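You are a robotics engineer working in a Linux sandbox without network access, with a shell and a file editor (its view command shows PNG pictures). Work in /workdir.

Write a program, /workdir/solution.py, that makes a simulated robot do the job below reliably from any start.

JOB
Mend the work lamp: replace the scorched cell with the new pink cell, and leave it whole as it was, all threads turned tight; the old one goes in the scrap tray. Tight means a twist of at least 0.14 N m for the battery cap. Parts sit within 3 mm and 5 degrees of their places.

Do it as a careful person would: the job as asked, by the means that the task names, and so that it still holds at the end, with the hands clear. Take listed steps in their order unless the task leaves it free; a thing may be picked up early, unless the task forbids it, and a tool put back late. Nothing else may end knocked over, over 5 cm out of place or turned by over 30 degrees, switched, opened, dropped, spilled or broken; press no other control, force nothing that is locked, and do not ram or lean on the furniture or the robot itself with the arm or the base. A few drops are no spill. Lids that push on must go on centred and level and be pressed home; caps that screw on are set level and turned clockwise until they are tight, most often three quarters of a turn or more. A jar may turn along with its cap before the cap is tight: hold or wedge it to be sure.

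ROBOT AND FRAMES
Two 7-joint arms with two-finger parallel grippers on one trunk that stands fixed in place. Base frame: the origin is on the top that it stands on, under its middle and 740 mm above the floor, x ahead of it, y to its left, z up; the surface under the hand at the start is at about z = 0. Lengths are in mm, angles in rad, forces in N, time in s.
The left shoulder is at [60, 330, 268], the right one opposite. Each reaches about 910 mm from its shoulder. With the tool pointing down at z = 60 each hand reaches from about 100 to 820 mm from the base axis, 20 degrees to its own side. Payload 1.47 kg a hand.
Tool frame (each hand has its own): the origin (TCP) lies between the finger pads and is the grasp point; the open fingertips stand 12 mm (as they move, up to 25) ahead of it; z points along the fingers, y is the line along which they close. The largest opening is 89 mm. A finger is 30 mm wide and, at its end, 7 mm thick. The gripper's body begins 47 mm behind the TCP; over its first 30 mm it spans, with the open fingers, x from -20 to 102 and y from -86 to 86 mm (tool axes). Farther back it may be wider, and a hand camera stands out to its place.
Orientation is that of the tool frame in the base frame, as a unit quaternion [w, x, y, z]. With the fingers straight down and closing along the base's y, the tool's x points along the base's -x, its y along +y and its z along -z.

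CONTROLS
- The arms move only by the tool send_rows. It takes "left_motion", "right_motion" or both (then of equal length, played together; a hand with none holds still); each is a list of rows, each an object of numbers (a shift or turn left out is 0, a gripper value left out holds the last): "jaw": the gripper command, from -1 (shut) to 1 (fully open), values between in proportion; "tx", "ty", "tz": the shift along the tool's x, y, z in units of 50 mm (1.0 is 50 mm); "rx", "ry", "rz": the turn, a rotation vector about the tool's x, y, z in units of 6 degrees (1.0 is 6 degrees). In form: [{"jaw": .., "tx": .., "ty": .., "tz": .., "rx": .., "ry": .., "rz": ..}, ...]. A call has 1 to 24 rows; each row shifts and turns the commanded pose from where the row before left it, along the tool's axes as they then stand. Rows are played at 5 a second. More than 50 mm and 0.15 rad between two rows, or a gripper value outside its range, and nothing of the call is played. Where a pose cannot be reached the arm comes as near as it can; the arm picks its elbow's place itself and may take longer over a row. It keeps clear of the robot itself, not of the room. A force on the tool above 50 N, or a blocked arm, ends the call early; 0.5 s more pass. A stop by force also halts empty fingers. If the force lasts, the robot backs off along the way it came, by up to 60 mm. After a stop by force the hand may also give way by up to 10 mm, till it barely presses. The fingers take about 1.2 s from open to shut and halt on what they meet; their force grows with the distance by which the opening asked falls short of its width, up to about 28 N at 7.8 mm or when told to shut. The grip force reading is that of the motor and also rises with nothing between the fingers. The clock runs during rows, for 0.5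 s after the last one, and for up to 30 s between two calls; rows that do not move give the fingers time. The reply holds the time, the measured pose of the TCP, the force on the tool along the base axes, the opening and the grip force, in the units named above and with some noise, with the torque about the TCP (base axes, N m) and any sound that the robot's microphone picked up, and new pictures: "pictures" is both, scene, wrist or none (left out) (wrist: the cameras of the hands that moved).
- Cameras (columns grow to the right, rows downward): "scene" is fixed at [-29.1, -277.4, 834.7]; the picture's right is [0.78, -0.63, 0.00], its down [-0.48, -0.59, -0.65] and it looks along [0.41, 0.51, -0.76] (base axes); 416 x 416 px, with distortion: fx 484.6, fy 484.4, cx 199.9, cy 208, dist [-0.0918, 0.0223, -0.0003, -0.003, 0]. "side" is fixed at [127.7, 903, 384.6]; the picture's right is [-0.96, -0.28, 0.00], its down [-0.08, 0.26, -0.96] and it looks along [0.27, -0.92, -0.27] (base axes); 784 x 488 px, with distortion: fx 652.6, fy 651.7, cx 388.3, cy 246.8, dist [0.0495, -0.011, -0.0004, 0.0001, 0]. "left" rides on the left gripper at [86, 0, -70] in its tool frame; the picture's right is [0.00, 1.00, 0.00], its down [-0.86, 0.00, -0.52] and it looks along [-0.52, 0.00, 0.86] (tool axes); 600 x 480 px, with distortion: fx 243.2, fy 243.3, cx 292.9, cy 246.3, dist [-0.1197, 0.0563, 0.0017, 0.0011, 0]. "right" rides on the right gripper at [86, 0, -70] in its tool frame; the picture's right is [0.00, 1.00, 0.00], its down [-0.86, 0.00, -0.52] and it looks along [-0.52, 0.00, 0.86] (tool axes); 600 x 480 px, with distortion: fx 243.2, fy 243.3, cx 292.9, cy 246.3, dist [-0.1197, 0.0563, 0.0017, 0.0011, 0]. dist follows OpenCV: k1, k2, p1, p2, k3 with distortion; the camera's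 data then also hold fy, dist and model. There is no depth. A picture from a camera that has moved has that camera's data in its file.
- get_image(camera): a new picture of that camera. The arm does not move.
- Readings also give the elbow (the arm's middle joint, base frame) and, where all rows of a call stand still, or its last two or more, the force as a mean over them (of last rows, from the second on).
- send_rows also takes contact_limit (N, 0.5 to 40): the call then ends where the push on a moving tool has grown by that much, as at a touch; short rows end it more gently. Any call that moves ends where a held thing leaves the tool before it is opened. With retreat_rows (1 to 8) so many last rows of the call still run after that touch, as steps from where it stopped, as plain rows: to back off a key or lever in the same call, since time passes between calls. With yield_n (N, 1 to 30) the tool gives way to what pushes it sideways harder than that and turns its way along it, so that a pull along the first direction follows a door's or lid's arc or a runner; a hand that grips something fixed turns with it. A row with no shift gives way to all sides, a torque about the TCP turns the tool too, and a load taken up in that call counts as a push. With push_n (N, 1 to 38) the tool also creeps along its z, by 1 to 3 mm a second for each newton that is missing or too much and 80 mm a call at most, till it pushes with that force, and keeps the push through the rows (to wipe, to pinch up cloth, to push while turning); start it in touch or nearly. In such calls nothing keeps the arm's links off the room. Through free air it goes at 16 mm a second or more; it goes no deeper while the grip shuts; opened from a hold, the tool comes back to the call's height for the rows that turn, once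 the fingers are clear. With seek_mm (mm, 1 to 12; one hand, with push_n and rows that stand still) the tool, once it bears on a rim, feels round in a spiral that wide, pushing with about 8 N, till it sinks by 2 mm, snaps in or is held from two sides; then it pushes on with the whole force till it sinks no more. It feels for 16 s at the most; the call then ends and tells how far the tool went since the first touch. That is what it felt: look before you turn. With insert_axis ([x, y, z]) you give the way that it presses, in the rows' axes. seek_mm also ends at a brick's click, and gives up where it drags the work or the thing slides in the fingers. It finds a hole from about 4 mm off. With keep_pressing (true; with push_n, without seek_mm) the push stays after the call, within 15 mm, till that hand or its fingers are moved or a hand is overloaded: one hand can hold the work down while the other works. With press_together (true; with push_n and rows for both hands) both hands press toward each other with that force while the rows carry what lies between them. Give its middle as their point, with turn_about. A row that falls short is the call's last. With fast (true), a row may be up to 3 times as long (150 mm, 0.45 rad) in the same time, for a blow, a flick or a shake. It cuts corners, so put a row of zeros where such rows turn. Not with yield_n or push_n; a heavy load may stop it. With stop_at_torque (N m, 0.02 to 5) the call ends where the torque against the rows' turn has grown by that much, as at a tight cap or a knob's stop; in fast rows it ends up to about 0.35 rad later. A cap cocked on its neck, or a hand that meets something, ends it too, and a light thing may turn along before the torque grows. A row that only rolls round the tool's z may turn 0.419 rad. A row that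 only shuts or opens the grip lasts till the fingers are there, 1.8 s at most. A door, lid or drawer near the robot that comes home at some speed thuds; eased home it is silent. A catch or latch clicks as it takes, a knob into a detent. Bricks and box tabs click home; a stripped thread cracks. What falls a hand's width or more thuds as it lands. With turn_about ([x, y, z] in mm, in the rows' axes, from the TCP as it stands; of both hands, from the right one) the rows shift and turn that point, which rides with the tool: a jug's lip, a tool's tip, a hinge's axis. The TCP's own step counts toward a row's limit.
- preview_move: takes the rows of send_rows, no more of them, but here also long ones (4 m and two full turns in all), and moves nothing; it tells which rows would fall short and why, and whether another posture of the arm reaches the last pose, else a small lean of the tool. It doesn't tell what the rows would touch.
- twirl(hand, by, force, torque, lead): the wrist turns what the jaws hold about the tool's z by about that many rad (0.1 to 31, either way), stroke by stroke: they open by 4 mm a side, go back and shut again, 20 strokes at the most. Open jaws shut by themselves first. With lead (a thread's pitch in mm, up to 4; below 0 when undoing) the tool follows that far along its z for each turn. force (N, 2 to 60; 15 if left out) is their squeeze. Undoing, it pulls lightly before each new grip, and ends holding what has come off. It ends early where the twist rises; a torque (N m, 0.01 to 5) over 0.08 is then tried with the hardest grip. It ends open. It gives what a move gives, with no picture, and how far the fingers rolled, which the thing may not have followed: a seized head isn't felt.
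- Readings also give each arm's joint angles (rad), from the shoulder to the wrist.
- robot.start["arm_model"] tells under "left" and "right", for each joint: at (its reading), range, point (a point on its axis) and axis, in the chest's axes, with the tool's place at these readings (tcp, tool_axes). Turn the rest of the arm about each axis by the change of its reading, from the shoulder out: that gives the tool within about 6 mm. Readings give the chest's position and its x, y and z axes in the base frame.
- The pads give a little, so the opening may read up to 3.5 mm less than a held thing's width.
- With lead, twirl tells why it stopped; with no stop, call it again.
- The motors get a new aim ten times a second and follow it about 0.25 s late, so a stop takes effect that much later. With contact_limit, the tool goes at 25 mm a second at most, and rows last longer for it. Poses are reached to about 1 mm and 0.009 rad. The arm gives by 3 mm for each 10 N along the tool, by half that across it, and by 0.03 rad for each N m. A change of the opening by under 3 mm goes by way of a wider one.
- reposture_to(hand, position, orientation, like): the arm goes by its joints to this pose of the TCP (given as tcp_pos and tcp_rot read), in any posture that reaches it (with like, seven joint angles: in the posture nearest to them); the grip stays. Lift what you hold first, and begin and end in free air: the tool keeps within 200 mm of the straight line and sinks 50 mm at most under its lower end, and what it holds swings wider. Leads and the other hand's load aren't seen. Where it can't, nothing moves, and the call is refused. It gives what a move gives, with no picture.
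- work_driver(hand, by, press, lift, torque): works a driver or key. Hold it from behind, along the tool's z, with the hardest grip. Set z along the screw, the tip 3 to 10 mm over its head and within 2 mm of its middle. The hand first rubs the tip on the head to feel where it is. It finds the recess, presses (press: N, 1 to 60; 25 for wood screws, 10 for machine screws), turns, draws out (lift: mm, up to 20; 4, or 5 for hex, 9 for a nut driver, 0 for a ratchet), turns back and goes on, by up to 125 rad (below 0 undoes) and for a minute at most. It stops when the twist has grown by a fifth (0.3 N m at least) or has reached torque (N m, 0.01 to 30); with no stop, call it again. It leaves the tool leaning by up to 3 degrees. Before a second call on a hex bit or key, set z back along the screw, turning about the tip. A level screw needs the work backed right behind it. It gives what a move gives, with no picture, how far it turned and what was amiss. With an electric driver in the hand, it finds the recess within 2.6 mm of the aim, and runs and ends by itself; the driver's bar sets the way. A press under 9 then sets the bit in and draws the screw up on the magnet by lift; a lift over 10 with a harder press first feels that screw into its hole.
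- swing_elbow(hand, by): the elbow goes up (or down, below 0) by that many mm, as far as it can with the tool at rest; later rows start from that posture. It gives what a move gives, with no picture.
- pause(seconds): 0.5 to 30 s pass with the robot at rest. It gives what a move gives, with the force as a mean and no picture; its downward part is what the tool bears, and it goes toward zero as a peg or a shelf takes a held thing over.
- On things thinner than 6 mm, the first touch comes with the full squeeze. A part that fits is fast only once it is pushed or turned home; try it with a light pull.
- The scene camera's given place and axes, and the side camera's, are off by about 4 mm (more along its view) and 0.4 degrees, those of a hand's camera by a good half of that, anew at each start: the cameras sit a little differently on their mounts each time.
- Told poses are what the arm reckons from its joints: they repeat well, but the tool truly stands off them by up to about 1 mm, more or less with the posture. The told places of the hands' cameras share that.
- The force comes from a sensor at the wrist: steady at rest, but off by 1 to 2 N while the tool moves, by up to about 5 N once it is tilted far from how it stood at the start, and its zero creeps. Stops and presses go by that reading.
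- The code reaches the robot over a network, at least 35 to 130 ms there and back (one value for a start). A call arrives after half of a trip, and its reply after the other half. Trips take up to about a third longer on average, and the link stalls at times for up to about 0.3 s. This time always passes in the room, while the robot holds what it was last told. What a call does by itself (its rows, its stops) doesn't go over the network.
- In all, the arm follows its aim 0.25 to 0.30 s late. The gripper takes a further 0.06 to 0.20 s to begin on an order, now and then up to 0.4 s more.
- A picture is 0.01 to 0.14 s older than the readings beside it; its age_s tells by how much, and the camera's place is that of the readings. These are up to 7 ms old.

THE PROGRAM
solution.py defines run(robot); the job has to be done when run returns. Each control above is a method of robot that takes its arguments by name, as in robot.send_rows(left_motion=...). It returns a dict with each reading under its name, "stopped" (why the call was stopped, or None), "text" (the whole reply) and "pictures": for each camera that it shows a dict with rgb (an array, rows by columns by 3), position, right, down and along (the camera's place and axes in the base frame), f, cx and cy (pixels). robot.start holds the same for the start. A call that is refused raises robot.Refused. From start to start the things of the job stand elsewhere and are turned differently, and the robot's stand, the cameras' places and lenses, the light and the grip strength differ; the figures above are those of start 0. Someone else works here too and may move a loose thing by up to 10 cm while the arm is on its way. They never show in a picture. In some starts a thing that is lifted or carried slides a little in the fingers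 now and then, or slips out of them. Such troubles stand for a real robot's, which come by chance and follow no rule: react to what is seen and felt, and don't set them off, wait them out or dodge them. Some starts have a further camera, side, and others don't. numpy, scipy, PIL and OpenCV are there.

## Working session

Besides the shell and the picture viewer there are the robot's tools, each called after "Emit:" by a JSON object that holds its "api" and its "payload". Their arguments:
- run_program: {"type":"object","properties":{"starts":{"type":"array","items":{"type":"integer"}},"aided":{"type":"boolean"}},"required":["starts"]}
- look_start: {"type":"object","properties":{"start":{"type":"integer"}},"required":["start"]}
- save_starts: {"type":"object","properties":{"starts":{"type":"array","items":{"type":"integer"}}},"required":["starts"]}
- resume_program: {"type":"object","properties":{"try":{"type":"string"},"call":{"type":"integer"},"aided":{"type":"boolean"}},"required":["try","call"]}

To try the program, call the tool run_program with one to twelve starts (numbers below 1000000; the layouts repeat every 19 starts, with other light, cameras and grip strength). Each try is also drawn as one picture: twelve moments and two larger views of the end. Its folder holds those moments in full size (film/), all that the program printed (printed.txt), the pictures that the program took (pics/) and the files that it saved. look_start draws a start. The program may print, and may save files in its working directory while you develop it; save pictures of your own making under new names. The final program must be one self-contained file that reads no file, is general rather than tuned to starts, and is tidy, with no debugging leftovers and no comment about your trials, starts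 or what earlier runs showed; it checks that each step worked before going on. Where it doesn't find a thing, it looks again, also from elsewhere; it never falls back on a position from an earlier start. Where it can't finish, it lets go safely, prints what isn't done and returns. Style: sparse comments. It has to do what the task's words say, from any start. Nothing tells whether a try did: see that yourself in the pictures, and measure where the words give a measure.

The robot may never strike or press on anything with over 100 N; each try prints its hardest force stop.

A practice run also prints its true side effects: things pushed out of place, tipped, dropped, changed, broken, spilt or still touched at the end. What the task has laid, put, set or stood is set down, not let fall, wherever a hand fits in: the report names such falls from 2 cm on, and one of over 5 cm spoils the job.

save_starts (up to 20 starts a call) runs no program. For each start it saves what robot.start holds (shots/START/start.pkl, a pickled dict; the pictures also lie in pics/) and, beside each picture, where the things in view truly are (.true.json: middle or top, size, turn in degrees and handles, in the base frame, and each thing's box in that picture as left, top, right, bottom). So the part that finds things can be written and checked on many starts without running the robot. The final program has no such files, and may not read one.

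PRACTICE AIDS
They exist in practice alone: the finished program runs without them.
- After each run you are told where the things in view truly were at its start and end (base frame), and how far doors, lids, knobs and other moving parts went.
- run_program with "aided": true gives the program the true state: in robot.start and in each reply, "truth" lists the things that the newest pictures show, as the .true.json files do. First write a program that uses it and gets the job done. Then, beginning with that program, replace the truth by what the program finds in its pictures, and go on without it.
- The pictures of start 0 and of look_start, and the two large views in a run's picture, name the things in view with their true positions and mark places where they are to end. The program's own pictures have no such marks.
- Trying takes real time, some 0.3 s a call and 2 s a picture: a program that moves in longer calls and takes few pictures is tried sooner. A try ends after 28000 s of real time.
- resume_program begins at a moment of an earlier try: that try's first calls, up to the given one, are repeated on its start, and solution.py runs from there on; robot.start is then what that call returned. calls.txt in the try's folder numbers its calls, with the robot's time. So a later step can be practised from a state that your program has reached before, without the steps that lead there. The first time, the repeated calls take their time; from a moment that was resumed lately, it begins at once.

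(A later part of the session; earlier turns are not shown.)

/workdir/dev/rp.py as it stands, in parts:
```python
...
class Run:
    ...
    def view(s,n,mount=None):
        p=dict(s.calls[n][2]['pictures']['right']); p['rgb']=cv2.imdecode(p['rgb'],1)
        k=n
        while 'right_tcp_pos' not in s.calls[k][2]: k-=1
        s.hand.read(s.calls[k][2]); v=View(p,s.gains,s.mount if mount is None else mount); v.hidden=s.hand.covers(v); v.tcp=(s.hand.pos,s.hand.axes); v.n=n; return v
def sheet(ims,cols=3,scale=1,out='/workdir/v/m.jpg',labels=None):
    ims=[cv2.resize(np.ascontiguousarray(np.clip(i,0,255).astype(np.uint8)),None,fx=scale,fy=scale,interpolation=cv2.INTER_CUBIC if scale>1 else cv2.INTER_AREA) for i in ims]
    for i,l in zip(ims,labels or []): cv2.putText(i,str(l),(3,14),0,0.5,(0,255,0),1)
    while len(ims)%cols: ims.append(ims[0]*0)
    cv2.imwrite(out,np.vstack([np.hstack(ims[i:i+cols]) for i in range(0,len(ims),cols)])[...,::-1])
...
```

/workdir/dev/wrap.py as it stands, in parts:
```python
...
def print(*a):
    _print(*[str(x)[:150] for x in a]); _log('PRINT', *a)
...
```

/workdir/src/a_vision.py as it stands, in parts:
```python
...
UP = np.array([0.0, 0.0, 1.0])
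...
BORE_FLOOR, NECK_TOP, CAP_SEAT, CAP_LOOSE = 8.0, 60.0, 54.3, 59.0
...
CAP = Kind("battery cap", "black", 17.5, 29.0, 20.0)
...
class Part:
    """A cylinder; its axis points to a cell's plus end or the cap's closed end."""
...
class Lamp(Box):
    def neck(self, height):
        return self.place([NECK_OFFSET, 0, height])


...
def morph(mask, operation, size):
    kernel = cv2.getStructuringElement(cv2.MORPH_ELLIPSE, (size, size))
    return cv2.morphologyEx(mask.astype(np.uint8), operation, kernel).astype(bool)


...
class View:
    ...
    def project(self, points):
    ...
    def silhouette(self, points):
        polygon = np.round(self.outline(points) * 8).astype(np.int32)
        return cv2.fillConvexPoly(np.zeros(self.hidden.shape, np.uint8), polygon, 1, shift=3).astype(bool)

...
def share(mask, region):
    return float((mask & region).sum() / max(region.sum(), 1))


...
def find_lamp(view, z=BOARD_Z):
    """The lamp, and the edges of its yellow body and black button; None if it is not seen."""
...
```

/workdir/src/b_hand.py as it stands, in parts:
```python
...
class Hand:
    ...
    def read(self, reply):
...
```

```bash
cd /workdir && cat src/c_job.py; cat dev/wrap.py; cat lg.sh; cat dev/rp.py
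```

```text
# ---------------------------------------------------------------- looking and handling

class Worker:
    """The right hand, with what it knows of the bench."""

    def __init__(self, robot):
        self.robot, self.hand = robot, Hand(robot, "right")
        self.gains, self.mount = balance(robot.start["pictures"]["right"]["rgb"]), np.zeros(6)
        self.plan = Plan()
        self.lamp = self.tray = self.held = None
        self.parts = {}

    @property
    def carried(self):
        return self.held.carried(self.hand.pos, self.hand.axes)

    def heights(self, without=None):
        solids = [part.points for kind, part in self.parts.items() if kind is not without]
        if self.lamp:
            solids += [self.lamp.place(LAMP_BODY), self.lamp.neck(0) + prism(14, 14, 14, (NECK_TOP,))]
        if self.tray:
            rim = self.tray.place(prism(*TRAY_HALF, 0, (TRAY_HEIGHT,), 1))
            solids += [rim[[i - 1, i]] for i in range(4)]
        heights = self.plan.ground.copy()
        if without in self.parts:
            own = morph(Plan.footprint(self.parts[without].points), cv2.MORPH_DILATE, 1 if without is NEW_CELL else 15)
            heights[own] = BOARD_Z * self.plan.board[own]
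        for solid in solids:
            heights = np.maximum(heights, Plan.footprint(solid) * np.float32(solid[:, 2].max()))
        return cv2.dilate(heights, np.ones((3, 3)))

    def shortfalls(self, poses, opening, without=None):
        """By how much each pose would have to rise for the hand and its load to be clear."""
        points = hand_points(opening)
        if self.held:
            points = np.vstack([points, self.held.points, self.held.centre + (self.held.points - self.held.centre) / 2])
        heights = self.heights(without)
        places = (pose.pos + points @ pose.axes.T for pose in poses)
        return np.array([np.max(heights[Plan.index(place)] - place[:, 2]) for place in places])

    def travel(self, goal):
        """Goes up, across above everything on the way, and down to the goal."""
        hand = self.hand
        start = hand.pose
        path = [start.toward(goal, t) for t in np.linspace(0, 1, int(start.rows_to(goal, 6.0)) + 2)]
        needed = np.array([pose.pos[2] for pose in path]) + self.shortfalls(path, hand.width) + 8
        needed = ndimage.maximum_filter1d(needed, 7)
        if not self.held:
            needed = np.maximum(needed + 10, TRAVEL_Z)
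        needed[[0, -1]] = np.maximum(needed[[0, -1]], [start.pos[2], goal.pos[2]])
        levels = np.minimum(np.maximum.accumulate(needed), np.maximum.accumulate(needed[::-1])[::-1])
        across = [pose.at_height(z) for pose, z in zip(path, levels)]
        for leg in (across[:1], across, [goal]):
            if hand.pose.rows_to(leg[-1], 10) > 0.15:
                hand.pass_through(leg, 18.0 if self.held else 35.0)

    def above(self, point, z):
        """A pose with the camera on the robot's side, where the lights do not glare."""
        return Pose(at(point, z), min(np.pi, self.hand.outward(point) + WRIST_RANGE - 10 * DEG))

    def look(self, pose=None):
        if pose:
            self.travel(pose.shifted(UP * max(self.shortfalls([pose], self.hand.width)[0] + 6, 0)))
            if not self.held:
                self.hand.keep_elbow_up()
        view = View(self.robot.get_image(camera="right")["pictures"]["right"], self.gains, self.mount)
        view.hidden = self.hand.covers(view)
        return view

    def look_past_load(self, pose=None):
        view = self.look(pose)
        if self.held:
            view.hidden |= morph(view.silhouette(self.carried.points), cv2.MORPH_DILATE, 9)
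        return view

    def surveys(self, around):
        """Views from high up: first over the given point, then from places round it."""
        for dx, dy in ((0, 0), (-40, -150), (-40, 150), (-130, 0), (40, 0), (-40, -300), (-40, 300)):
            reach = np.clip(around[:2] + [dx, dy], [220, -300], [370, 300]) - self.hand.shoulder[:2]
            spot = self.hand.shoulder[:2] + unit(reach) * np.clip(np.linalg.norm(reach), 280, SURVEY_REACH)
            view = self.look_past_load(self.above(at(spot, 0), SURVEY_Z))
            self.plan.add(view)
            yield view

    def search_lamp(self):
        for view in self.surveys(self.lamp.foot if self.lamp else self.hand.pos):
            found = find_lamp(view)
            if found:
                self.lamp = found[0]
                return
        raise Setback("the lamp is not in sight")

    def look_at_lamp(self):
        """Updates the lamp's pose from a close view."""
        for turned in (0, 40 * DEG, 80 * DEG):
            pose = self.above(self.lamp.neck(0), TRAVEL_Z)
            pose.azimuth -= turned
            view = self.look(pose.shifted(-30 * heading(pose.azimuth)))
            found = find_lamp(view)
            if found:
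                moved, self.lamp = apart(found[0].neck(0), self.lamp.neck(0)), found[0]
                if moved < 15:
                    return view
            else:
                self.search_lamp()
        raise Setback("the lamp cannot be measured")

    def inspect(self, guess):
        pose = self.above(guess.centre, max(TRAVEL_Z, guess.high + 62))
        views = [self.look(Pose(pose.pos, pose.azimuth - 75 * DEG)), self.look(pose)]
        part = measure_part(views, guess)
        if part:
            self.parts[part.kind] = part
        return part

    def locate(self, kind):
        """Measures a part where it was last seen, or else searches the bench for it."""
        last = self.parts.get(kind)
        part = last and self.inspect(last)
        if part:
            return part
        self.parts.pop(kind, None)
        tried = []
        for view in self.surveys(last.centre if last else self.lamp.foot):
            for guess in spot_parts(view, kind, self.plan):
                if sum(apart(guess.centre, spot) < 20 for spot in tried) < 2:
                    tried.append(guess.centre)
                    part = self.inspect(guess)
                    if part:
                        return part
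        raise Setback(f"the {kind.name} is not in sight")

    def check_grip(self, kind):
        if not -3.5 < self.hand.width - 2 * kind.radius < 2.5:
            raise Setback(f"the {kind.name} is not between the fingers")

    def grip(self, part, pose, opening):
        """Closes in on a part along the fingers and grips it."""
        hand, way = self.hand, pose.axes[:, 2]
        lead = FINGER_TIP + 15 - np.min((part.points - pose.pos) @ way)
        hand.set_jaws(opening)
        self.travel(pose.shifted(-lead * way))
        if apart(part.centre, self.lamp.neck(0)) > 6 and agreement(self.look(), part) < 0.4:
            raise Setback(f"the {part.kind.name} is no longer where it was")
        if hand.feel((lead - 3) * way) and (pose.pos - hand.pos) @ way > 6:
            hand.shift(-20 * way)
            raise Setback(f"the fingers met something on their way to the {part.kind.name}")
        hand.feel(-1.5 * way if hand.stopped else pose.pos - hand.pos)
        hand.tare()
        hand.set_jaws(0)
        self.check_grip(part.kind)
        self.held = part.relative_to(hand.pos, hand.axes)
        self.held.centre[1] = 0
        self.held.axis = unit(self.held.axis * [1, 0, 1])
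        self.parts.pop(part.kind, None)

    def take(self, part):
        """Grips a part from straight above, at the turn of the hand that leaves it most room."""
        kind, hand = part.kind, self.hand
        usual = self.above(part.centre, 0).azimuth
        if abs(part.axis[2]) > np.cos(5 * DEG):
            opening, azimuths = 2 * kind.radius + 18, usual - np.arange(0, 360, 30) * DEG
        else:
            opening, azimuths = 2 * kind.radius + 10, bearing(part.axis) + np.array([0, np.pi])
        if part.stands:
            spots = [at(part.centre + part.axis * np.sign(part.axis[2]) * (kind.length - kind.grip_depth) / 2,
                        part.high - kind.grip_depth)]
        else:
            spots = [part.centre + part.axis * kind.length * t - 7.5 * UP for t in (0, 0.2, -0.2, 0.4, -0.4)]
        poses = [hand.pose_at(spot + FINGER_TIP * UP, azimuth) for spot in spots
                 for azimuth in sorted(azimuths, key=lambda a: abs(wrap(a - usual)))]
        poses = [pose for pose in poses if hand.can_turn_to(pose)]
        self.grip(part, poses[np.argmin(np.maximum(self.shortfalls(poses, opening, kind), 0))], opening)

    def holding_at(self, centre, azimuth, standing=True):
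        """The pose that holds the load upright (or level) with its centre at the given point."""
        x, _, z = self.held.axis
        tilt = np.arctan2(-x, z) if standing else np.arctan2(z, x)
        pose = self.hand.pose_at(centre, azimuth, wrap(2 * tilt) / 2)
        return pose.shifted(-pose.axes @ self.held.centre)

    def release(self):
        hand, part = self.hand, self.carried
        hand.set_jaws(2 * part.kind.radius + 14)
        self.held, self.parts[part.kind] = None, part
        way = hand.axes[:, 2]
        hand.shift(way * min(np.min((part.points - hand.pos) @ way) - FINGER_TIP - 12, -10))

    def set_down(self, pose):
        """Carries the load to where it should come to rest, and lowers it until it does."""
        kind = self.held.kind
        self.travel(pose.shifted(15 * UP))
        self.check_grip(kind)
        self.hand.feel(-35 * UP)
        self.check_grip(kind)
        self.release()

    def workable(self, poses, opening, without=None):
        return all(map(self.hand.can_turn_to, poses)) and self.shortfalls(poses, opening, without).max() < 1

    def park(self, then_tip=False):
        """Sets the load down on a near, bare spot of the board that leaves the hand room."""
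        kind, standing = self.held.kind, self.carried.stands
        room = ndimage.distance_transform_edt(self.plan.bare & (self.heights() <= BOARD_Z))[::5, ::5] * Plan.CELL
        spots = Plan.GRID[::5, ::5]
        cost = np.linalg.norm(spots - self.hand.pos[:2], axis=2) - 6 * np.minimum(room, 55)
        for spot in spots[room > 25][np.argsort(cost[room > 25])][:100]:
            centre = at(spot, BOARD_Z + (kind.length / 2 if standing else kind.radius))
            for azimuth in self.above(centre, 0).azimuth - np.arange(0, 300, 30) * DEG:
                poses = [self.holding_at(centre, azimuth, standing)]
                if then_tip:
                    part = self.held.carried(poses[0].pos, poses[0].axes)
                    poses += self.tipping_poses(part, azimuth if standing else bearing(-part.axis))
                if self.workable(poses, 2 * kind.radius + 28):
                    self.set_down(poses[0])
                    return
        raise Setback("there is no free place on the board")

    def tipping_poses(self, part, azimuth):
        """Where to grip a part, and where to set it down a quarter turn nearer to upright."""
        now, then = (part.kind.length / 2, part.kind.radius)[::1 if part.stands else -1]
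        up, back = max(28.5 - now, now - 10), max(31 - then, then - 10)
        first = self.hand.pose_at(part.centre + up * UP - back * heading(azimuth), azimuth, 55 * DEG)
        second = part.centre + (then - now + back) * UP + up * heading(azimuth)
        return [first, Pose(second, first.azimuth, -35 * DEG)]

    def upright(self, kind):
        """Finds a part and, where it lies or is upside down, stands it the right way up."""
        opening = 2 * kind.radius + 18
        for _ in range(5):
            part = self.locate(kind)
            if part.stands and part.axis[2] > 0:
                return part
            azimuths = np.arange(180, -180, -45) * DEG if part.stands else [bearing(-part.axis)]
            choices = (self.tipping_poses(part, azimuth) for azimuth in azimuths)
            poses = next((poses for poses in choices if self.workable(poses, opening, kind)), None)
            if poses:
                self.grip(part, poses[0], opening)
                self.set_down(self.holding_at(self.held.carried(poses[1].pos, poses[1].axes).centre,
                                              poses[1].azimuth, not part.stands))
            else:
                self.take(part)
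                self.park(then_tip=True)
        raise Setback(f"the {kind.name} cannot be stood up")

    def let_go(self):
        """Sets down whatever is still held and lifts the open hand clear."""
        hand = self.hand
        hand.wait(1.0)
        if self.held and hand.width < 12:
            self.parts[self.held.kind], self.held = self.carried, None
        if self.held:
            part = self.carried
            if apart(part.centre, self.lamp.neck(0)) < 6 and part.low < self.lamp.neck(NECK_TOP)[2]:
                hand.feel(-NECK_TOP * UP, 6.0)
                self.release()
            else:
                self.park()
        hand.set_jaws(max(hand.width + 10, 45))
        hand.shift(UP * max(TRAVEL_Z - hand.pos[2], 0), step=25)


# ---------------------------------------------------------------- the job

class Mender(Worker):
    """Each step looks first, returns True where it finds its work done, and else does some of it."""

    def __init__(self, robot):
        super().__init__(robot)
        self.unscrewed = 0.0
        self.tight = False

    def clear_left_hand(self):
        left = Hand(self.robot, "left")
        left.pass_through([Pose(left.shoulder + [280, 230, 90], left.pose.azimuth)])
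        return True

    def study_lamp(self):
        """Finds the lamp, and from views all round it the hand camera's mount error."""
        view = self.look()
        self.plan.add(view)
        found = find_lamp(view)
        self.lamp = found[0] if found else self.lamp
        self.search_lamp()
        sightings = []
        for degrees, z in ((135, 200), (135, 140), (45, 140), (-45, 140), (-135, 140), (-45, 200), (45, 200)):
            azimuth = self.hand.outward(self.lamp.foot) + degrees * DEG
            view = self.look(Pose(at(self.lamp.neck(0), z) - 20 * heading(azimuth), azimuth))
            found = find_lamp(view)
            if found:
                self.lamp = found[0]
                sightings.append((view, *found[1:]))
        if len(sightings) < 4:
            raise Setback("the lamp shows in too few views")
        lamp, mount, misfit = calibrate(self.lamp, sightings)
        if misfit > 1.0:
            raise Setback("the views of the lamp do not agree")
        self.lamp, self.mount = lamp, mount
        self.parts = {CAP: self.cap_on_neck(CAP_SEAT), OLD_CELL: self.cell_in_lamp(OLD_CELL)}
        return True

    def study_bench(self):
        for view in self.surveys(self.lamp.foot):
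            self.tray = find_tray(view) or self.tray
            for guess in spot_parts(view, NEW_CELL, self.plan)[:1]:
                self.parts[NEW_CELL] = guess
            if self.tray and NEW_CELL in self.parts:
                return True
        raise Setback(f"the {'pink cell' if self.tray else 'scrap tray'} is not in sight")

    def cap_on_neck(self, height):
        return Part(CAP, self.lamp.neck(height + CAP.length / 2), UP)

    def cell_in_lamp(self, kind):
        return Part(kind, self.lamp.neck(BORE_FLOOR + kind.length / 2), UP)

    def wind_up(self, direction):
        """The azimuth from which the wrist has a whole stroke, clockwise for direction 1."""
        return self.hand.outward(self.lamp.neck(0)) + direction * STROKE / 2

    def grip_cap(self, cap, direction):
        pose = Pose(at(cap.centre, cap.high - CAP.grip_depth + FINGER_TIP), self.wind_up(direction))
        self.grip(cap, pose, 2 * CAP.radius + 18)

    def regrip_cap(self, direction):
        hand = self.hand
        hand.screw(0, 0)
        pose = Pose(at(self.lamp.neck(0), hand.pos[2]), self.wind_up(direction))
        hand.set_jaws(2 * CAP.radius + 14)
        hand.pass_through([pose.shifted(6 * UP), pose.shifted(3 * UP)], 3.0)
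        hand.shift(pose.pos - hand.pos)
        hand.tare()
        hand.set_jaws(0)
        self.check_grip(CAP)

    def remove_cap(self):
        hand = self.hand
        view = self.look_at_lamp()
        cap = self.cap_on_neck(min(CAP_SEAT + THREAD_PITCH * self.unscrewed / (2 * np.pi), CAP_LOOSE))
        if self.unscrewed and agreement(view, cap) < 0.4:
            return True
        self.grip_cap(cap, -1)
        for stroke in range(12):
            hand.screw(0, HOLD_DOWN)
            for degrees in ([45] if stroke else [4, 8, 13, 20]) + [45] * 5:
                hand.screw(-degrees * DEG, HOLD_DOWN)
                self.unscrewed += degrees * DEG
                if self.unscrewed > (THREAD_TURNS + 0.2) * 2 * np.pi and self.cap_lifts():
                    self.park()
                    return False
            self.regrip_cap(-1)
        raise Setback("the cap does not come off")

    def cap_lifts(self):
        hand = self.hand
        hand.screw(0, 0)
        hand.shift(3 * UP, step=1.0)
        self.check_grip(CAP)
        if hand.force[2] > -1.2:
            return True
        hand.shift(-3 * UP, step=1.0)
        return False

    def look_at_tray(self):
        """Updates the tray's pose from a view right above it."""
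        for _ in range(3):
            view = self.look_past_load(self.above(self.tray.foot, TRAVEL_Z))
            tray, before = find_tray(view), self.tray
            self.tray = tray or next(filter(None, map(find_tray, self.surveys(before.foot))), before)
            if tray and apart(tray.foot, before.foot) < 15:
                return view
        raise Setback("the scrap tray is not in sight")

    def scrap_old_cell(self):
        if cell_in_bore(self.look_at_lamp(), self.lamp) is OLD_CELL:
            cell = self.cell_in_lamp(OLD_CELL)
        elif holds_old_cell(self.look_at_tray(), self.tray):
            return True
        else:
            cell = self.locate(OLD_CELL)
        self.take(cell)
        self.look_at_tray()
        centre = self.tray.place([0, 0, TRAY_FLOOR + (OLD_CELL.length / 2 if cell.stands else OLD_CELL.radius)])
        self.set_down(self.holding_at(centre, self.hand.pose.azimuth, cell.stands))
        return holds_old_cell(self.look_at_tray(), self.tray)

    def bring_over_neck(self):
        """Carries the load over the lamp, looks where both are, and lines them up."""
        kind = self.held.kind
        for _ in range(3):
            neck = self.lamp.neck(NECK_TOP)
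            pose = self.holding_at(neck + UP * (kind.length / 2 + 10), self.above(neck, 0).azimuth)
            found = find_lamp(self.look_past_load(pose.at_height(max(pose.pos[2], TRAVEL_Z + 15))))
            self.check_grip(kind)
            if not found:
                self.search_lamp()
                continue
            self.lamp = found[0]
            if apart(neck, self.lamp.neck(0)) < 3:
                return
        raise Setback("the lamp cannot be measured")

    def line_up(self, point):
        """Short steps of like length, each from the measured pose, leave the least error."""
        for height in (8, 5.5, 3):
            self.hand.shift(point + height * UP - self.carried.foot)

    def fit_new_cell(self):
        hand = self.hand
        inside = cell_in_bore(self.look_at_lamp(), self.lamp)
        if inside is NEW_CELL:
            self.parts[NEW_CELL] = self.cell_in_lamp(NEW_CELL)
            return True
        self.take(self.upright(NEW_CELL))
        self.bring_over_neck()
        mouth = self.lamp.neck(NECK_TOP)
        for radius, degrees in TAPS:
            self.line_up(mouth + radius * heading(hand.pose.azimuth + degrees * DEG))
            hand.feel(-16 * UP, 2.5)
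            self.check_grip(NEW_CELL)
            if self.carried.foot[2] < mouth[2] - 8:
                hand.feel(-50 * UP, 6.0)
                if self.carried.foot[2] > self.lamp.neck(BORE_FLOOR + 12)[2]:
                    raise Setback("the pink cell sticks in the bore")
                self.release()
                return False
        raise Setback("the pink cell does not find the bore")

    def place_cap(self):
        self.look_at_lamp()
        cap = self.upright(CAP)
        seat = self.lamp.neck(CAP_LOOSE)
        if apart(cap.centre, seat) < 1.5 and cap.low < seat[2] + 3 and cap.axis[2] > np.cos(5 * DEG):
            return True
        self.take(cap)
        self.bring_over_neck()
        self.line_up(self.lamp.neck(BORE_FLOOR + NEW_CELL.length))
        self.hand.feel(-32 * UP)
        self.check_grip(CAP)
        self.release()
        return False

    def tighten_cap(self):
        hand = self.hand
        if self.tight:
            self.look_at_lamp()
            cap = self.locate(CAP)
            return apart(cap.centre, self.lamp.neck(0)) < 2 and cap.low < self.lamp.neck(CAP_SEAT + 2.2)[2]
        self.grip_cap(self.cap_on_neck(CAP_LOOSE), 1)
        for _ in range(7):
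            hand.screw(0, HOLD_DOWN)
            while hand.pose.azimuth > self.wind_up(-1) + 4 * DEG:
                twist = hand.twist
                if twist > TIGHT_TORQUE:
                    self.tight = True
                    self.release()
                    return False
                if twist > 0.08 or hand.stopped:
                    hand.screw(4 * DEG, HOLD_DOWN + 2)
                else:
                    hand.screw(min(45 * DEG, hand.pose.azimuth - self.wind_up(-1)), HOLD_DOWN, stop_at_torque=0.07)
            self.regrip_cap(1)
        raise Setback("the cap does not get tight")

    def attempt(self, step):
        for _ in range(8):
            try:
                if step():
                    return True
            except (Setback, self.robot.Refused) as trouble:
                print(f"Setback: {trouble}")
                self.let_go()
        return False


TAPS = [(0, 0)] + [(1.3, d) for d in (0, 180, 60, 240, 120, 300)] + [(2.6, d) for d in (0, 180, 30, 210, 330, 150, 90, 270)]


def run(robot):
    mender = Mender(robot)
    steps = [("moving the left hand aside", mender.clear_left_hand),
             ("finding the lamp", mender.study_lamp),
             ("finding the tray and the pink cell", mender.study_bench),
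             ("taking the battery cap off", mender.remove_cap),
             ("putting the scorched cell in the scrap tray", mender.scrap_old_cell),
             ("putting the pink cell in the lamp", mender.fit_new_cell),
             ("putting the cap back on", mender.place_cap),
             ("screwing the cap tight", mender.tighten_cap)]
    for number, (_, step) in enumerate(steps):
        if not mender.attempt(step):
            print("Not done: " + "; ".join(name for name, _ in steps[number:]))
            return
    print("The lamp is mended.")


# ================= dev wrapper
import pickle, sys, time, traceback
np.set_printoptions(precision=2, suppress=True, linewidth=220)
_LOG = open('log.txt', 'w')
def _log(*a):
    _LOG.write(' '.join(str(x) for x in a) + '\n'); _LOG.flush()
def _chain():
    return '>'.join(f.name for f in traceback.extract_stack()[:-2] if f.filename.endswith('solution.py') and f.name not in ('run', 'attempt', 'send', 'call', 'g', '<module>'))
def _fmt(x):
    if isinstance(x, Part): return f'<{x.kind.name} c{x.centre} a{x.axis} low {x.low:.1f}>'
    if isinstance(x, Lamp): return f'<neck{x.neck(0)} {x.yaw / DEG:.1f}>'
    if isinstance(x, Box): return f'<box{x.foot} {x.yaw / DEG:.1f}>'
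    if isinstance(x, Kind): return x.name
    if isinstance(x, (tuple, list)): return '[' + ' '.join(_fmt(y) for y in x) + ']'
    if isinstance(x, np.ndarray) and x.size > 12: return f'#{len(x)}'
    return str(x)
def _spy(name):
    f = globals()[name]
    def g(*a, **k):
        t = time.process_time(); r = f(*a, **k); _log('      =', name, _fmt(r), '%.1fs' % (time.process_time() - t))
        if name == 'calibrate': _log('MOUNT', r[1].tolist())
        return r
    globals()[name] = g
for _n in ('find_lamp', 'calibrate', 'measure_part', 'spot_parts', 'find_tray', 'cell_in_bore', 'fit_held'): _spy(_n)
_print = print
def print(*a):
    _print(*[str(x)[:150] for x in a]); _log('PRINT', *a)
class _Proxy:
    def __init__(s, robot):
        s._r = robot; s.start = robot.start; s.Refused = robot.Refused; s._n = 0; s._f = open('replies.pkl', 'wb'); s._save('start', {}, robot.start)
    def _save(s, name, k, rep):
        rep = dict(rep)
        rep['pictures'] = {c: dict(p, rgb=cv2.imencode('.png', np.asarray(p['rgb']))[1]) for c, p in (rep.get('pictures') or {}).items()}
        pickle.dump((name, k, rep), s._f); s._f.flush()
    def __getattr__(s, name):
        def call(**k):
            _HOOK(s, name, k)
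            try: rep = getattr(s._r, name)(**k)
            except s.Refused as e:
                _log('REFUSED', name, e); raise
            s._n += 1; s._save(name, k, rep)
            o = {a: b for a, b in k.items() if not a.endswith('motion')}
            if 'right_tcp_pos' in rep:
                R = Rotation.from_quat(np.roll(rep['right_tcp_rot'], -1)).as_matrix()
                _log(s._n, rep['time_s'], _chain(), o or '', rep['right_tcp_pos'], 'az %.1f t %.1f' % (wrap(bearing(R[:, 1]) + np.pi / 2) / DEG, np.arcsin(R[2, 0]) / DEG), 'F', rep['right_contact_force'], 'T', rep['right_torque'], 'w', rep['right_gripper_width'], ('STOP ' + rep['stopped'][:90]) if rep['stopped'] else '',
                     *[l[:120] for l in rep['text'].split('\n') if not l.startswith(('left', 'right', 'chest', 'time_s', 'stopped', 'head'))])
            else:
                _log(s._n, name, _chain(), rep['text'][:300] if name != 'get_image' else '')
                for t in rep.get('truth') or []:
                    if t['name'] in ('work lamp', 'battery cap', 'scorched cell', 'pink cell'): _log('      T', t['name'], t['centre'], t['yaw'], t['tilt'])
            return rep
        return call
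def _HOOK(proxy, name, k): pass
_run = run
def run(robot):
    _run(_Proxy(robot))
#!/bin/bash
# lg.sh run from to
awk -v a=$2 -v b=$3 '/^[0-9]+ /{n=$1} n>=a&&n<=b' runs/$1/log.txt | grep -v "${4:-travel>pass_through\|set_jaws\|MOUNT}" | sed -E "s/>shift//; s/>look_past_load//; s/>look //; s/\{'contact_limit': /L/; s/STOP stopped in row [0-9]+ \(right hand\): the force on.*/TOUCH/; s/ [0-9.]+s$//; s/^([0-9]+) [0-9.]+ /\1 /; s/,//g; s/  +/ /g; s/get_image/IMG/" | cut -c1-${W:-170}
import sys,glob,pickle,json,time,re
exec(''.join(open(f).read() for f in sorted(glob.glob('/workdir/src/*.py'))))
np.set_printoptions(precision=2,suppress=True,linewidth=220)
class Run:
    def __init__(s,name):
        s.dir=name if name.startswith('runs') else glob.glob(f'/workdir/runs/{name}')[0]; f=open(s.dir+'/replies.pkl','rb'); s.calls=[]
        while True:
            try: s.calls.append(pickle.load(f))
            except Exception: break
        s.start=s.calls[0][2]; s.hand=Hand(s,'right'); s.gains=balance(cv2.imdecode(s.start['pictures']['right']['rgb'],1))
        s.log=open(s.dir+'/log.txt').read(); s.pics=[(int(a),b) for a,b in re.findall(r'^(\d+) get_image (\S+)',s.log,re.M)]
        s.mount=np.zeros(6); m=re.findall(r'MOUNT (.*)',s.log)
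        if m: s.mount=np.array(eval(m[-1]))
    def view(s,n,mount=None):
        p=dict(s.calls[n][2]['pictures']['right']); p['rgb']=cv2.imdecode(p['rgb'],1)
        k=n
        while 'right_tcp_pos' not in s.calls[k][2]: k-=1
        s.hand.read(s.calls[k][2]); v=View(p,s.gains,s.mount if mount is None else mount); v.hidden=s.hand.covers(v); v.tcp=(s.hand.pos,s.hand.axes); v.n=n; return v
def sheet(ims,cols=3,scale=1,out='/workdir/v/m.jpg',labels=None):
    ims=[cv2.resize(np.ascontiguousarray(np.clip(i,0,255).astype(np.uint8)),None,fx=scale,fy=scale,interpolation=cv2.INTER_CUBIC if scale>1 else cv2.INTER_AREA) for i in ims]
    for i,l in zip(ims,labels or []): cv2.putText(i,str(l),(3,14),0,0.5,(0,255,0),1)
    while len(ims)%cols: ims.append(ims[0]*0)
    cv2.imwrite(out,np.vstack([np.hstack(ims[i:i+cols]) for i in range(0,len(ims),cols)])[...,::-1])
if __name__=='__main__':
    import argparse
    a=argparse.ArgumentParser(); a.add_argument('r'); a.add_argument('n',nargs='+',type=int); a.add_argument('-c',type=int,default=3); a.add_argument('-s',type=float,default=1); a.add_argument('-b',default='0,0,600,400'); a=a.parse_args()
    r=Run(a.r); l,t,ri,b=map(int,a.b.split(','))
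    sheet([r.view(n).rgb[t:b,l:ri]*1.4 for n in a.n],a.c,a.s,labels=a.n)
```

```bash
cd /workdir && ls runs | tail -5; grep -n "get_image" runs/008_start0/log.txt | grep place_cap | head -12; ./lg.sh 008_start0 245 300 | head -70; cat dev/aimerr.py
```

```text
006_start8
006_start9
007_start0
008_start0
008_start11
166:141 get_image place_cap>look_at_lamp>look 
169:143 get_image place_cap>upright>locate>inspect>look 
171:145 get_image place_cap>upright>locate>inspect>look 
175:148 get_image place_cap>take>grip>look 
181:154 get_image place_cap>bring_over_neck>look_past_load>look 
191:163 get_image place_cap>look_at_lamp>look 
194:165 get_image place_cap>upright>locate>inspect>look 
196:167 get_image place_cap>upright>locate>inspect>look 
199:169 get_image place_cap>upright>locate>surveys>look_past_load>look 
202:171 get_image place_cap>upright>locate>inspect>look 
204:173 get_image place_cap>upright>locate>inspect>look 
207:175 get_image place_cap>upright>locate>inspect>look 
246 IMG place_cap>upright>locate>inspect
248 IMG place_cap>upright>locate>inspect
 = measure_part None
250 place_cap>upright>locate>surveys>look>keep_elbow_up {'hand': 'right' 'by': 100} [342.6 -73.8 321.2] az 179.9 t -0.1 F [0.0 0.0 -0.2] T [0.0 -0.02 -0.01] w 63.3 
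251 IMG place_cap>upright>locate>surveys
 = spot_parts [<battery cap c[335.5 100.6 25.5] a[0.47 0.89 0. ] low 8.1> <battery cap c[350.52 -73.6 22.5 ] a[0. 0. 1.] low 8.0>]
253 IMG place_cap>upright>locate>inspect
255 IMG place_cap>upright>locate>inspect
 = measure_part None
257 IMG place_cap>upright>locate>inspect
259 IMG place_cap>upright>locate>inspect
 = measure_part None
261 place_cap>upright>locate>surveys>look>keep_elbow_up {'hand': 'right' 'by': 100} [316.4 -218.0 321.5] az 163.8 t 0.1 F [-0.2 0.4 -0.2] T [-0.07 -0.03 -0.02] w 63.3 
262 IMG place_cap>upright>locate>surveys
 = spot_parts [<battery cap c[337.95 127.31 25.5 ] a[0.35 0.94 0. ] low 8.1> <battery cap c[343.73 -79.39 25.5 ] a[0.57 0.82 0. ] low 8.1>]
264 IMG place_cap>upright>locate>inspect
266 IMG place_cap>upright>locate>inspect
 = measure_part None
268 IMG place_cap>upright>locate>inspect
270 IMG place_cap>upright>locate>inspect
 = measure_part None
272 IMG place_cap>upright>locate>surveys
 = spot_parts [<battery cap c[347.27 69.87 22.5 ] a[0. 0. 1.] low 8.0> <battery cap c[345.4 -74.55 22.5 ] a[0. 0. 1.] low 8.0> <battery cap c[234.22 425.24 25.5 ] a[-0.95
274 IMG place_cap>upright>locate>inspect
276 IMG place_cap>upright>locate>inspect
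 = measure_part None
PRINT Setback: a pose is out of reach
278 let_go>wait {'seconds': 1.0} [254.7 356.0 140.2] az 119.3 t -0.1 F [-0.3 0.1 -0.3] T [-0.02 -0.05 -0.02] w 63.3 
280 let_go>play [254.7 356.0 140.2] az 119.3 t -0.1 F [-0.1 0.1 -0.6] T [-0.02 -0.03 -0.02] w 73.1 
282 IMG place_cap>look_at_lamp
 = find_lamp [<neck[323.05 70.63 10. ] -90.1> #75 #51]
284 IMG place_cap>upright>locate>surveys
 = spot_parts [<battery cap c[340.82 65.64 25.5 ] a[-0.94 0.34 0. ] low 8.1> <battery cap c[344.34 -74.42 22.5 ] a[0. 0. 1.] low 8.0>]
286 IMG place_cap>upright>locate>inspect
288 IMG place_cap>upright>locate>inspect
 = measure_part None
290 IMG place_cap>upright>locate>inspect
292 IMG place_cap>upright>locate>inspect
 = measure_part None
294 IMG place_cap>upright>locate>surveys
 = spot_parts [<battery cap c[341.24 -73.89 25.5 ] a[-1. 0.02 0. ] low 8.1>]
296 IMG place_cap>upright>locate>inspect
298 IMG place_cap>upright>locate>inspect
 = measure_part <battery cap c[342.13 -72.47 27.67] a[-0. -0. -1.] low 13.2>
import sys; name=sys.argv[1]
__name__='x'; exec(open('dev/rp.py').read())
r=Run(name); h=r.hand; pos,ax=h.pos.copy(),h.axes.copy()
lines={int(l.split()[0]):l.split()[2] for l in r.log.split('\n') if re.match(r'\d+ ',l)}
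out=[]
for i,(n,k,rep) in enumerate(r.calls):
    if 'right_tcp_pos' not in rep: continue
    h.read(rep); s=pos.copy()
    for row in k.get('right_motion',[]):
        pos=pos+ax@np.array([row.get(q,0) for q in ('tx','ty','tz')])*50; ax=ax@turn(np.array([row.get(q,0) for q in ('rx','ry','rz')])*6*DEG)
    if rep['stopped']:
        if "row's line" in rep['stopped']: w=unit(pos-s); pos=s+w*((h.pos-s)@w)
        else: pos,ax=h.pos.copy(),h.axes.copy()
    if int(sys.argv[2])<=i<=int(sys.argv[3]) and 'screw' not in lines.get(i,'') and 'jaws' not in lines.get(i,''): out.append(f"{i}{'!' if rep['stopped'] else ''}{'E' if n=='swing_elbow' else ''} {np.round(h.pos-pos,1)} {np.round(Rotation.from_matrix(h.axes@ax.T).as_rotvec()*1000).astype(int)}")
print(re.sub(' +',' ',' | '.join(out)))
```

```bash
cd /workdir && python dev/rp.py 008_start0 143 145 154 163 165 167 169 296 298 -c 3 -s 0.9
```

```text
(no output)
```

View /workdir/v/m.jpg

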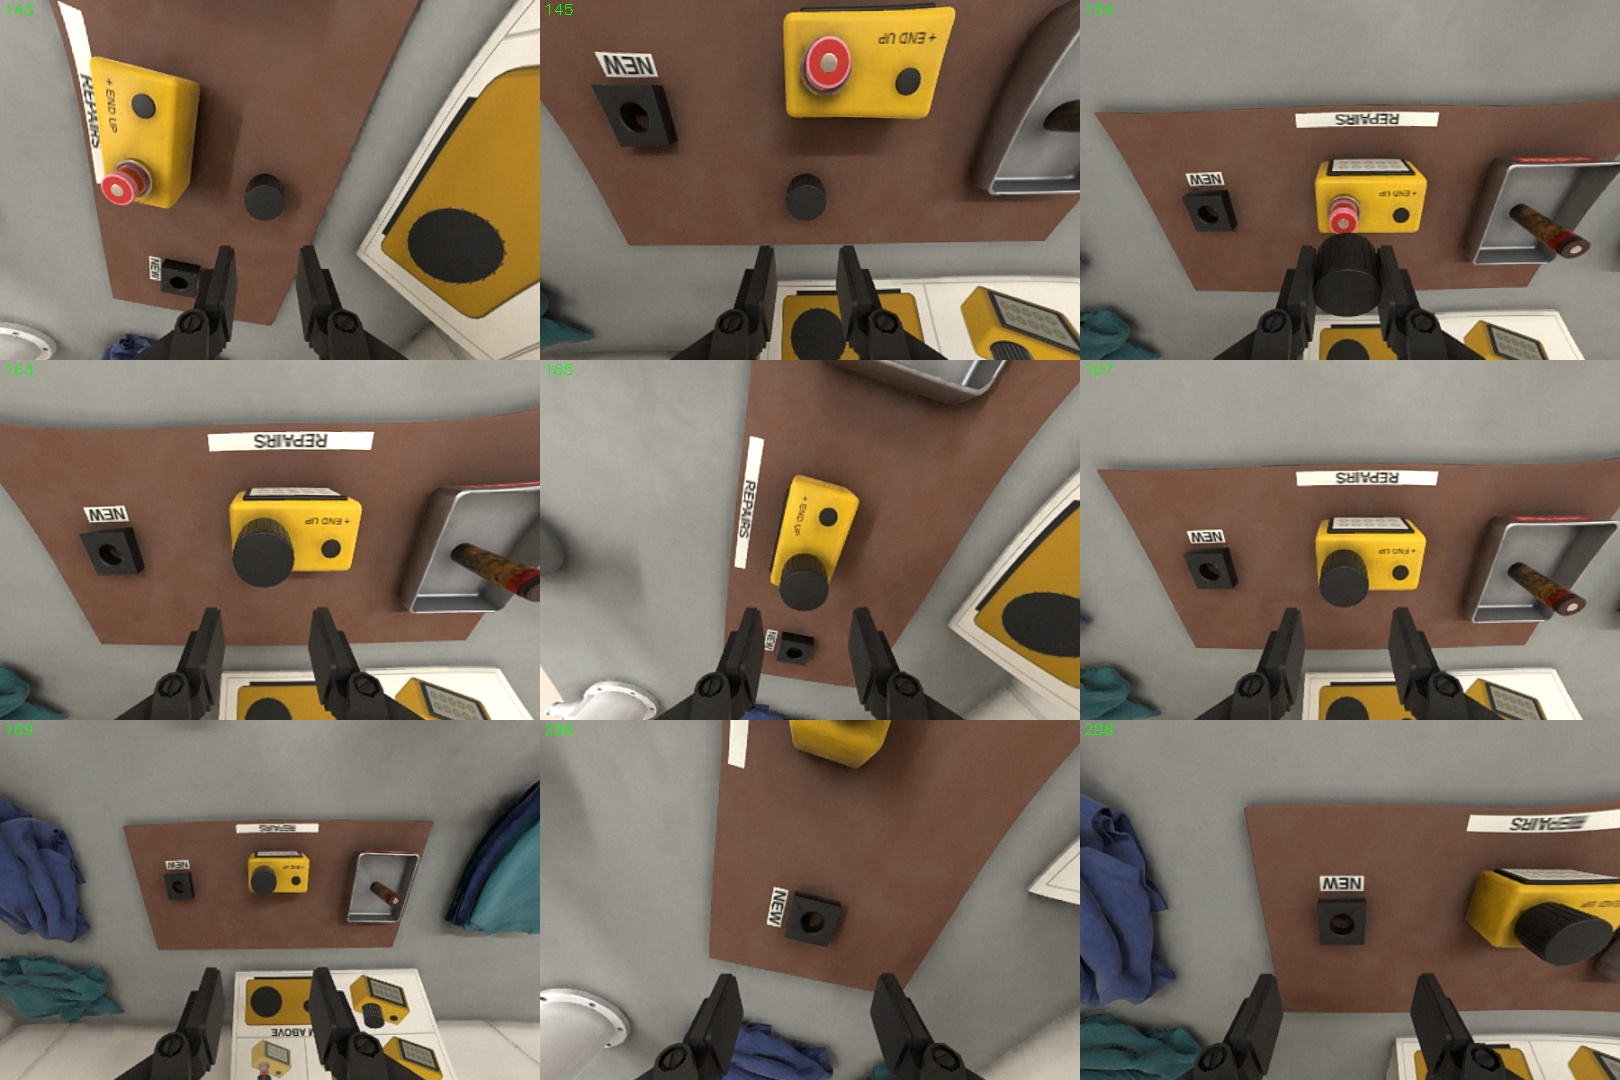

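```bash
cd /workdir && cat > dev/u1.py <<'E'
__name__='x'; exec(open('dev/rp.py').read())
ims=[]
for name,ns in (('008_start0',[163,165,167]),('008_start11',None)):
    r=Run(name)
    if ns is None:
        ns=[n for n,t in r.pics if 'place_cap' in t][5:8]; print(ns,[t for n,t in r.pics if 'place_cap' in t][:9])
    for n in ns:
        v=r.view(n); L=find_lamp(v)[0]; cap=Part(CAP,L.neck(CAP_LOOSE+14.5),UP)
        s=morph(v.silhouette(cap.points),cv2.MORPH_ERODE,3)
        soft=cv2.GaussianBlur(v.rgb,(0,0),0.9)
        miss=s&~v.masks['black']
        print(name,n,share(v.masks['black'],s),share(v.masks['amber'],s),np.percentile(soft[miss],[10,50,90],axis=0).round().tolist(), np.percentile(soft[s&v.masks['black']],[10,50,90],axis=0).round().tolist())
        c=v.project(cap.centre)[0].astype(int); im=v.rgb*2; o=im.copy(); o[v.masks['black']]=o[v.masks['black']]*.5+[0,0,120]; o[v.masks['amber']]+= [100,0,0]
        ims+=[im[c[1]-70:c[1]+70,c[0]-70:c[0]+70],o[c[1]-70:c[1]+70,c[0]-70:c[0]+70]]
sheet(ims,6,2)
E
python dev/u1.py
```

```text
008_start0 163 0.9048646057991853 0.10663791037622813 [[51.0, 41.0, 22.0], [63.0, 50.0, 28.0], [88.0, 69.0, 36.0]] [[34.0, 32.0, 30.0], [36.0, 34.0, 32.0], [50.0, 44.0, 35.0]]
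008_start0 165 0.7565248480514837 0.22345370039327853 [[38.0, 30.0, 14.0], [41.0, 32.0, 17.0], [58.0, 45.0, 32.0]] [[32.0, 29.0, 26.0], [35.0, 32.0, 30.0], [41.0, 37.0, 33.0]]
008_start0 167 0.8797178130511464 0.15308641975308643 [[41.0, 33.0, 18.0], [53.0, 42.0, 22.0], [69.0, 54.0, 37.0]] [[36.0, 33.0, 25.0], [37.0, 35.0, 32.0], [42.0, 38.0, 34.0]]
[202, 204, 206] ['place_cap>look_at_lamp>look', 'place_cap>upright>locate>inspect>look', 'place_cap>upright>locate>inspect>look', 'place_cap>take>grip>look', 'place_cap>bring_over_neck>look_past_load>look', 'place_cap>look_at_lamp>look', 'place_cap>upright>locate>inspect>look', 'place_cap>upright>locate>inspect>look', 'place_cap>upright>locate>surveys>look_past_load>look']
008_start11 202 0.8703462639937516 0.12080187451184587 [[45.0, 36.0, 21.0], [58.0, 46.0, 26.0], [80.0, 63.0, 32.0]] [[31.0, 29.0, 27.0], [33.0, 32.0, 29.0], [46.0, 40.0, 32.0]]
008_start11 204 0.7800391389432485 0.24579256360078278 [[33.0, 26.0, 11.0], [36.0, 29.0, 15.0], [52.0, 40.0, 28.0]] [[26.0, 24.0, 20.0], [29.0, 27.0, 25.0], [35.0, 31.0, 28.0]]
008_start11 206 0.8227848101265823 0.20866896816263905 [[33.0, 26.0, 13.0], [40.0, 31.0, 18.0], [55.0, 43.0, 27.0]] [[27.0, 25.0, 19.0], [29.0, 27.0, 24.0], [33.0, 30.0, 27.0]]
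```

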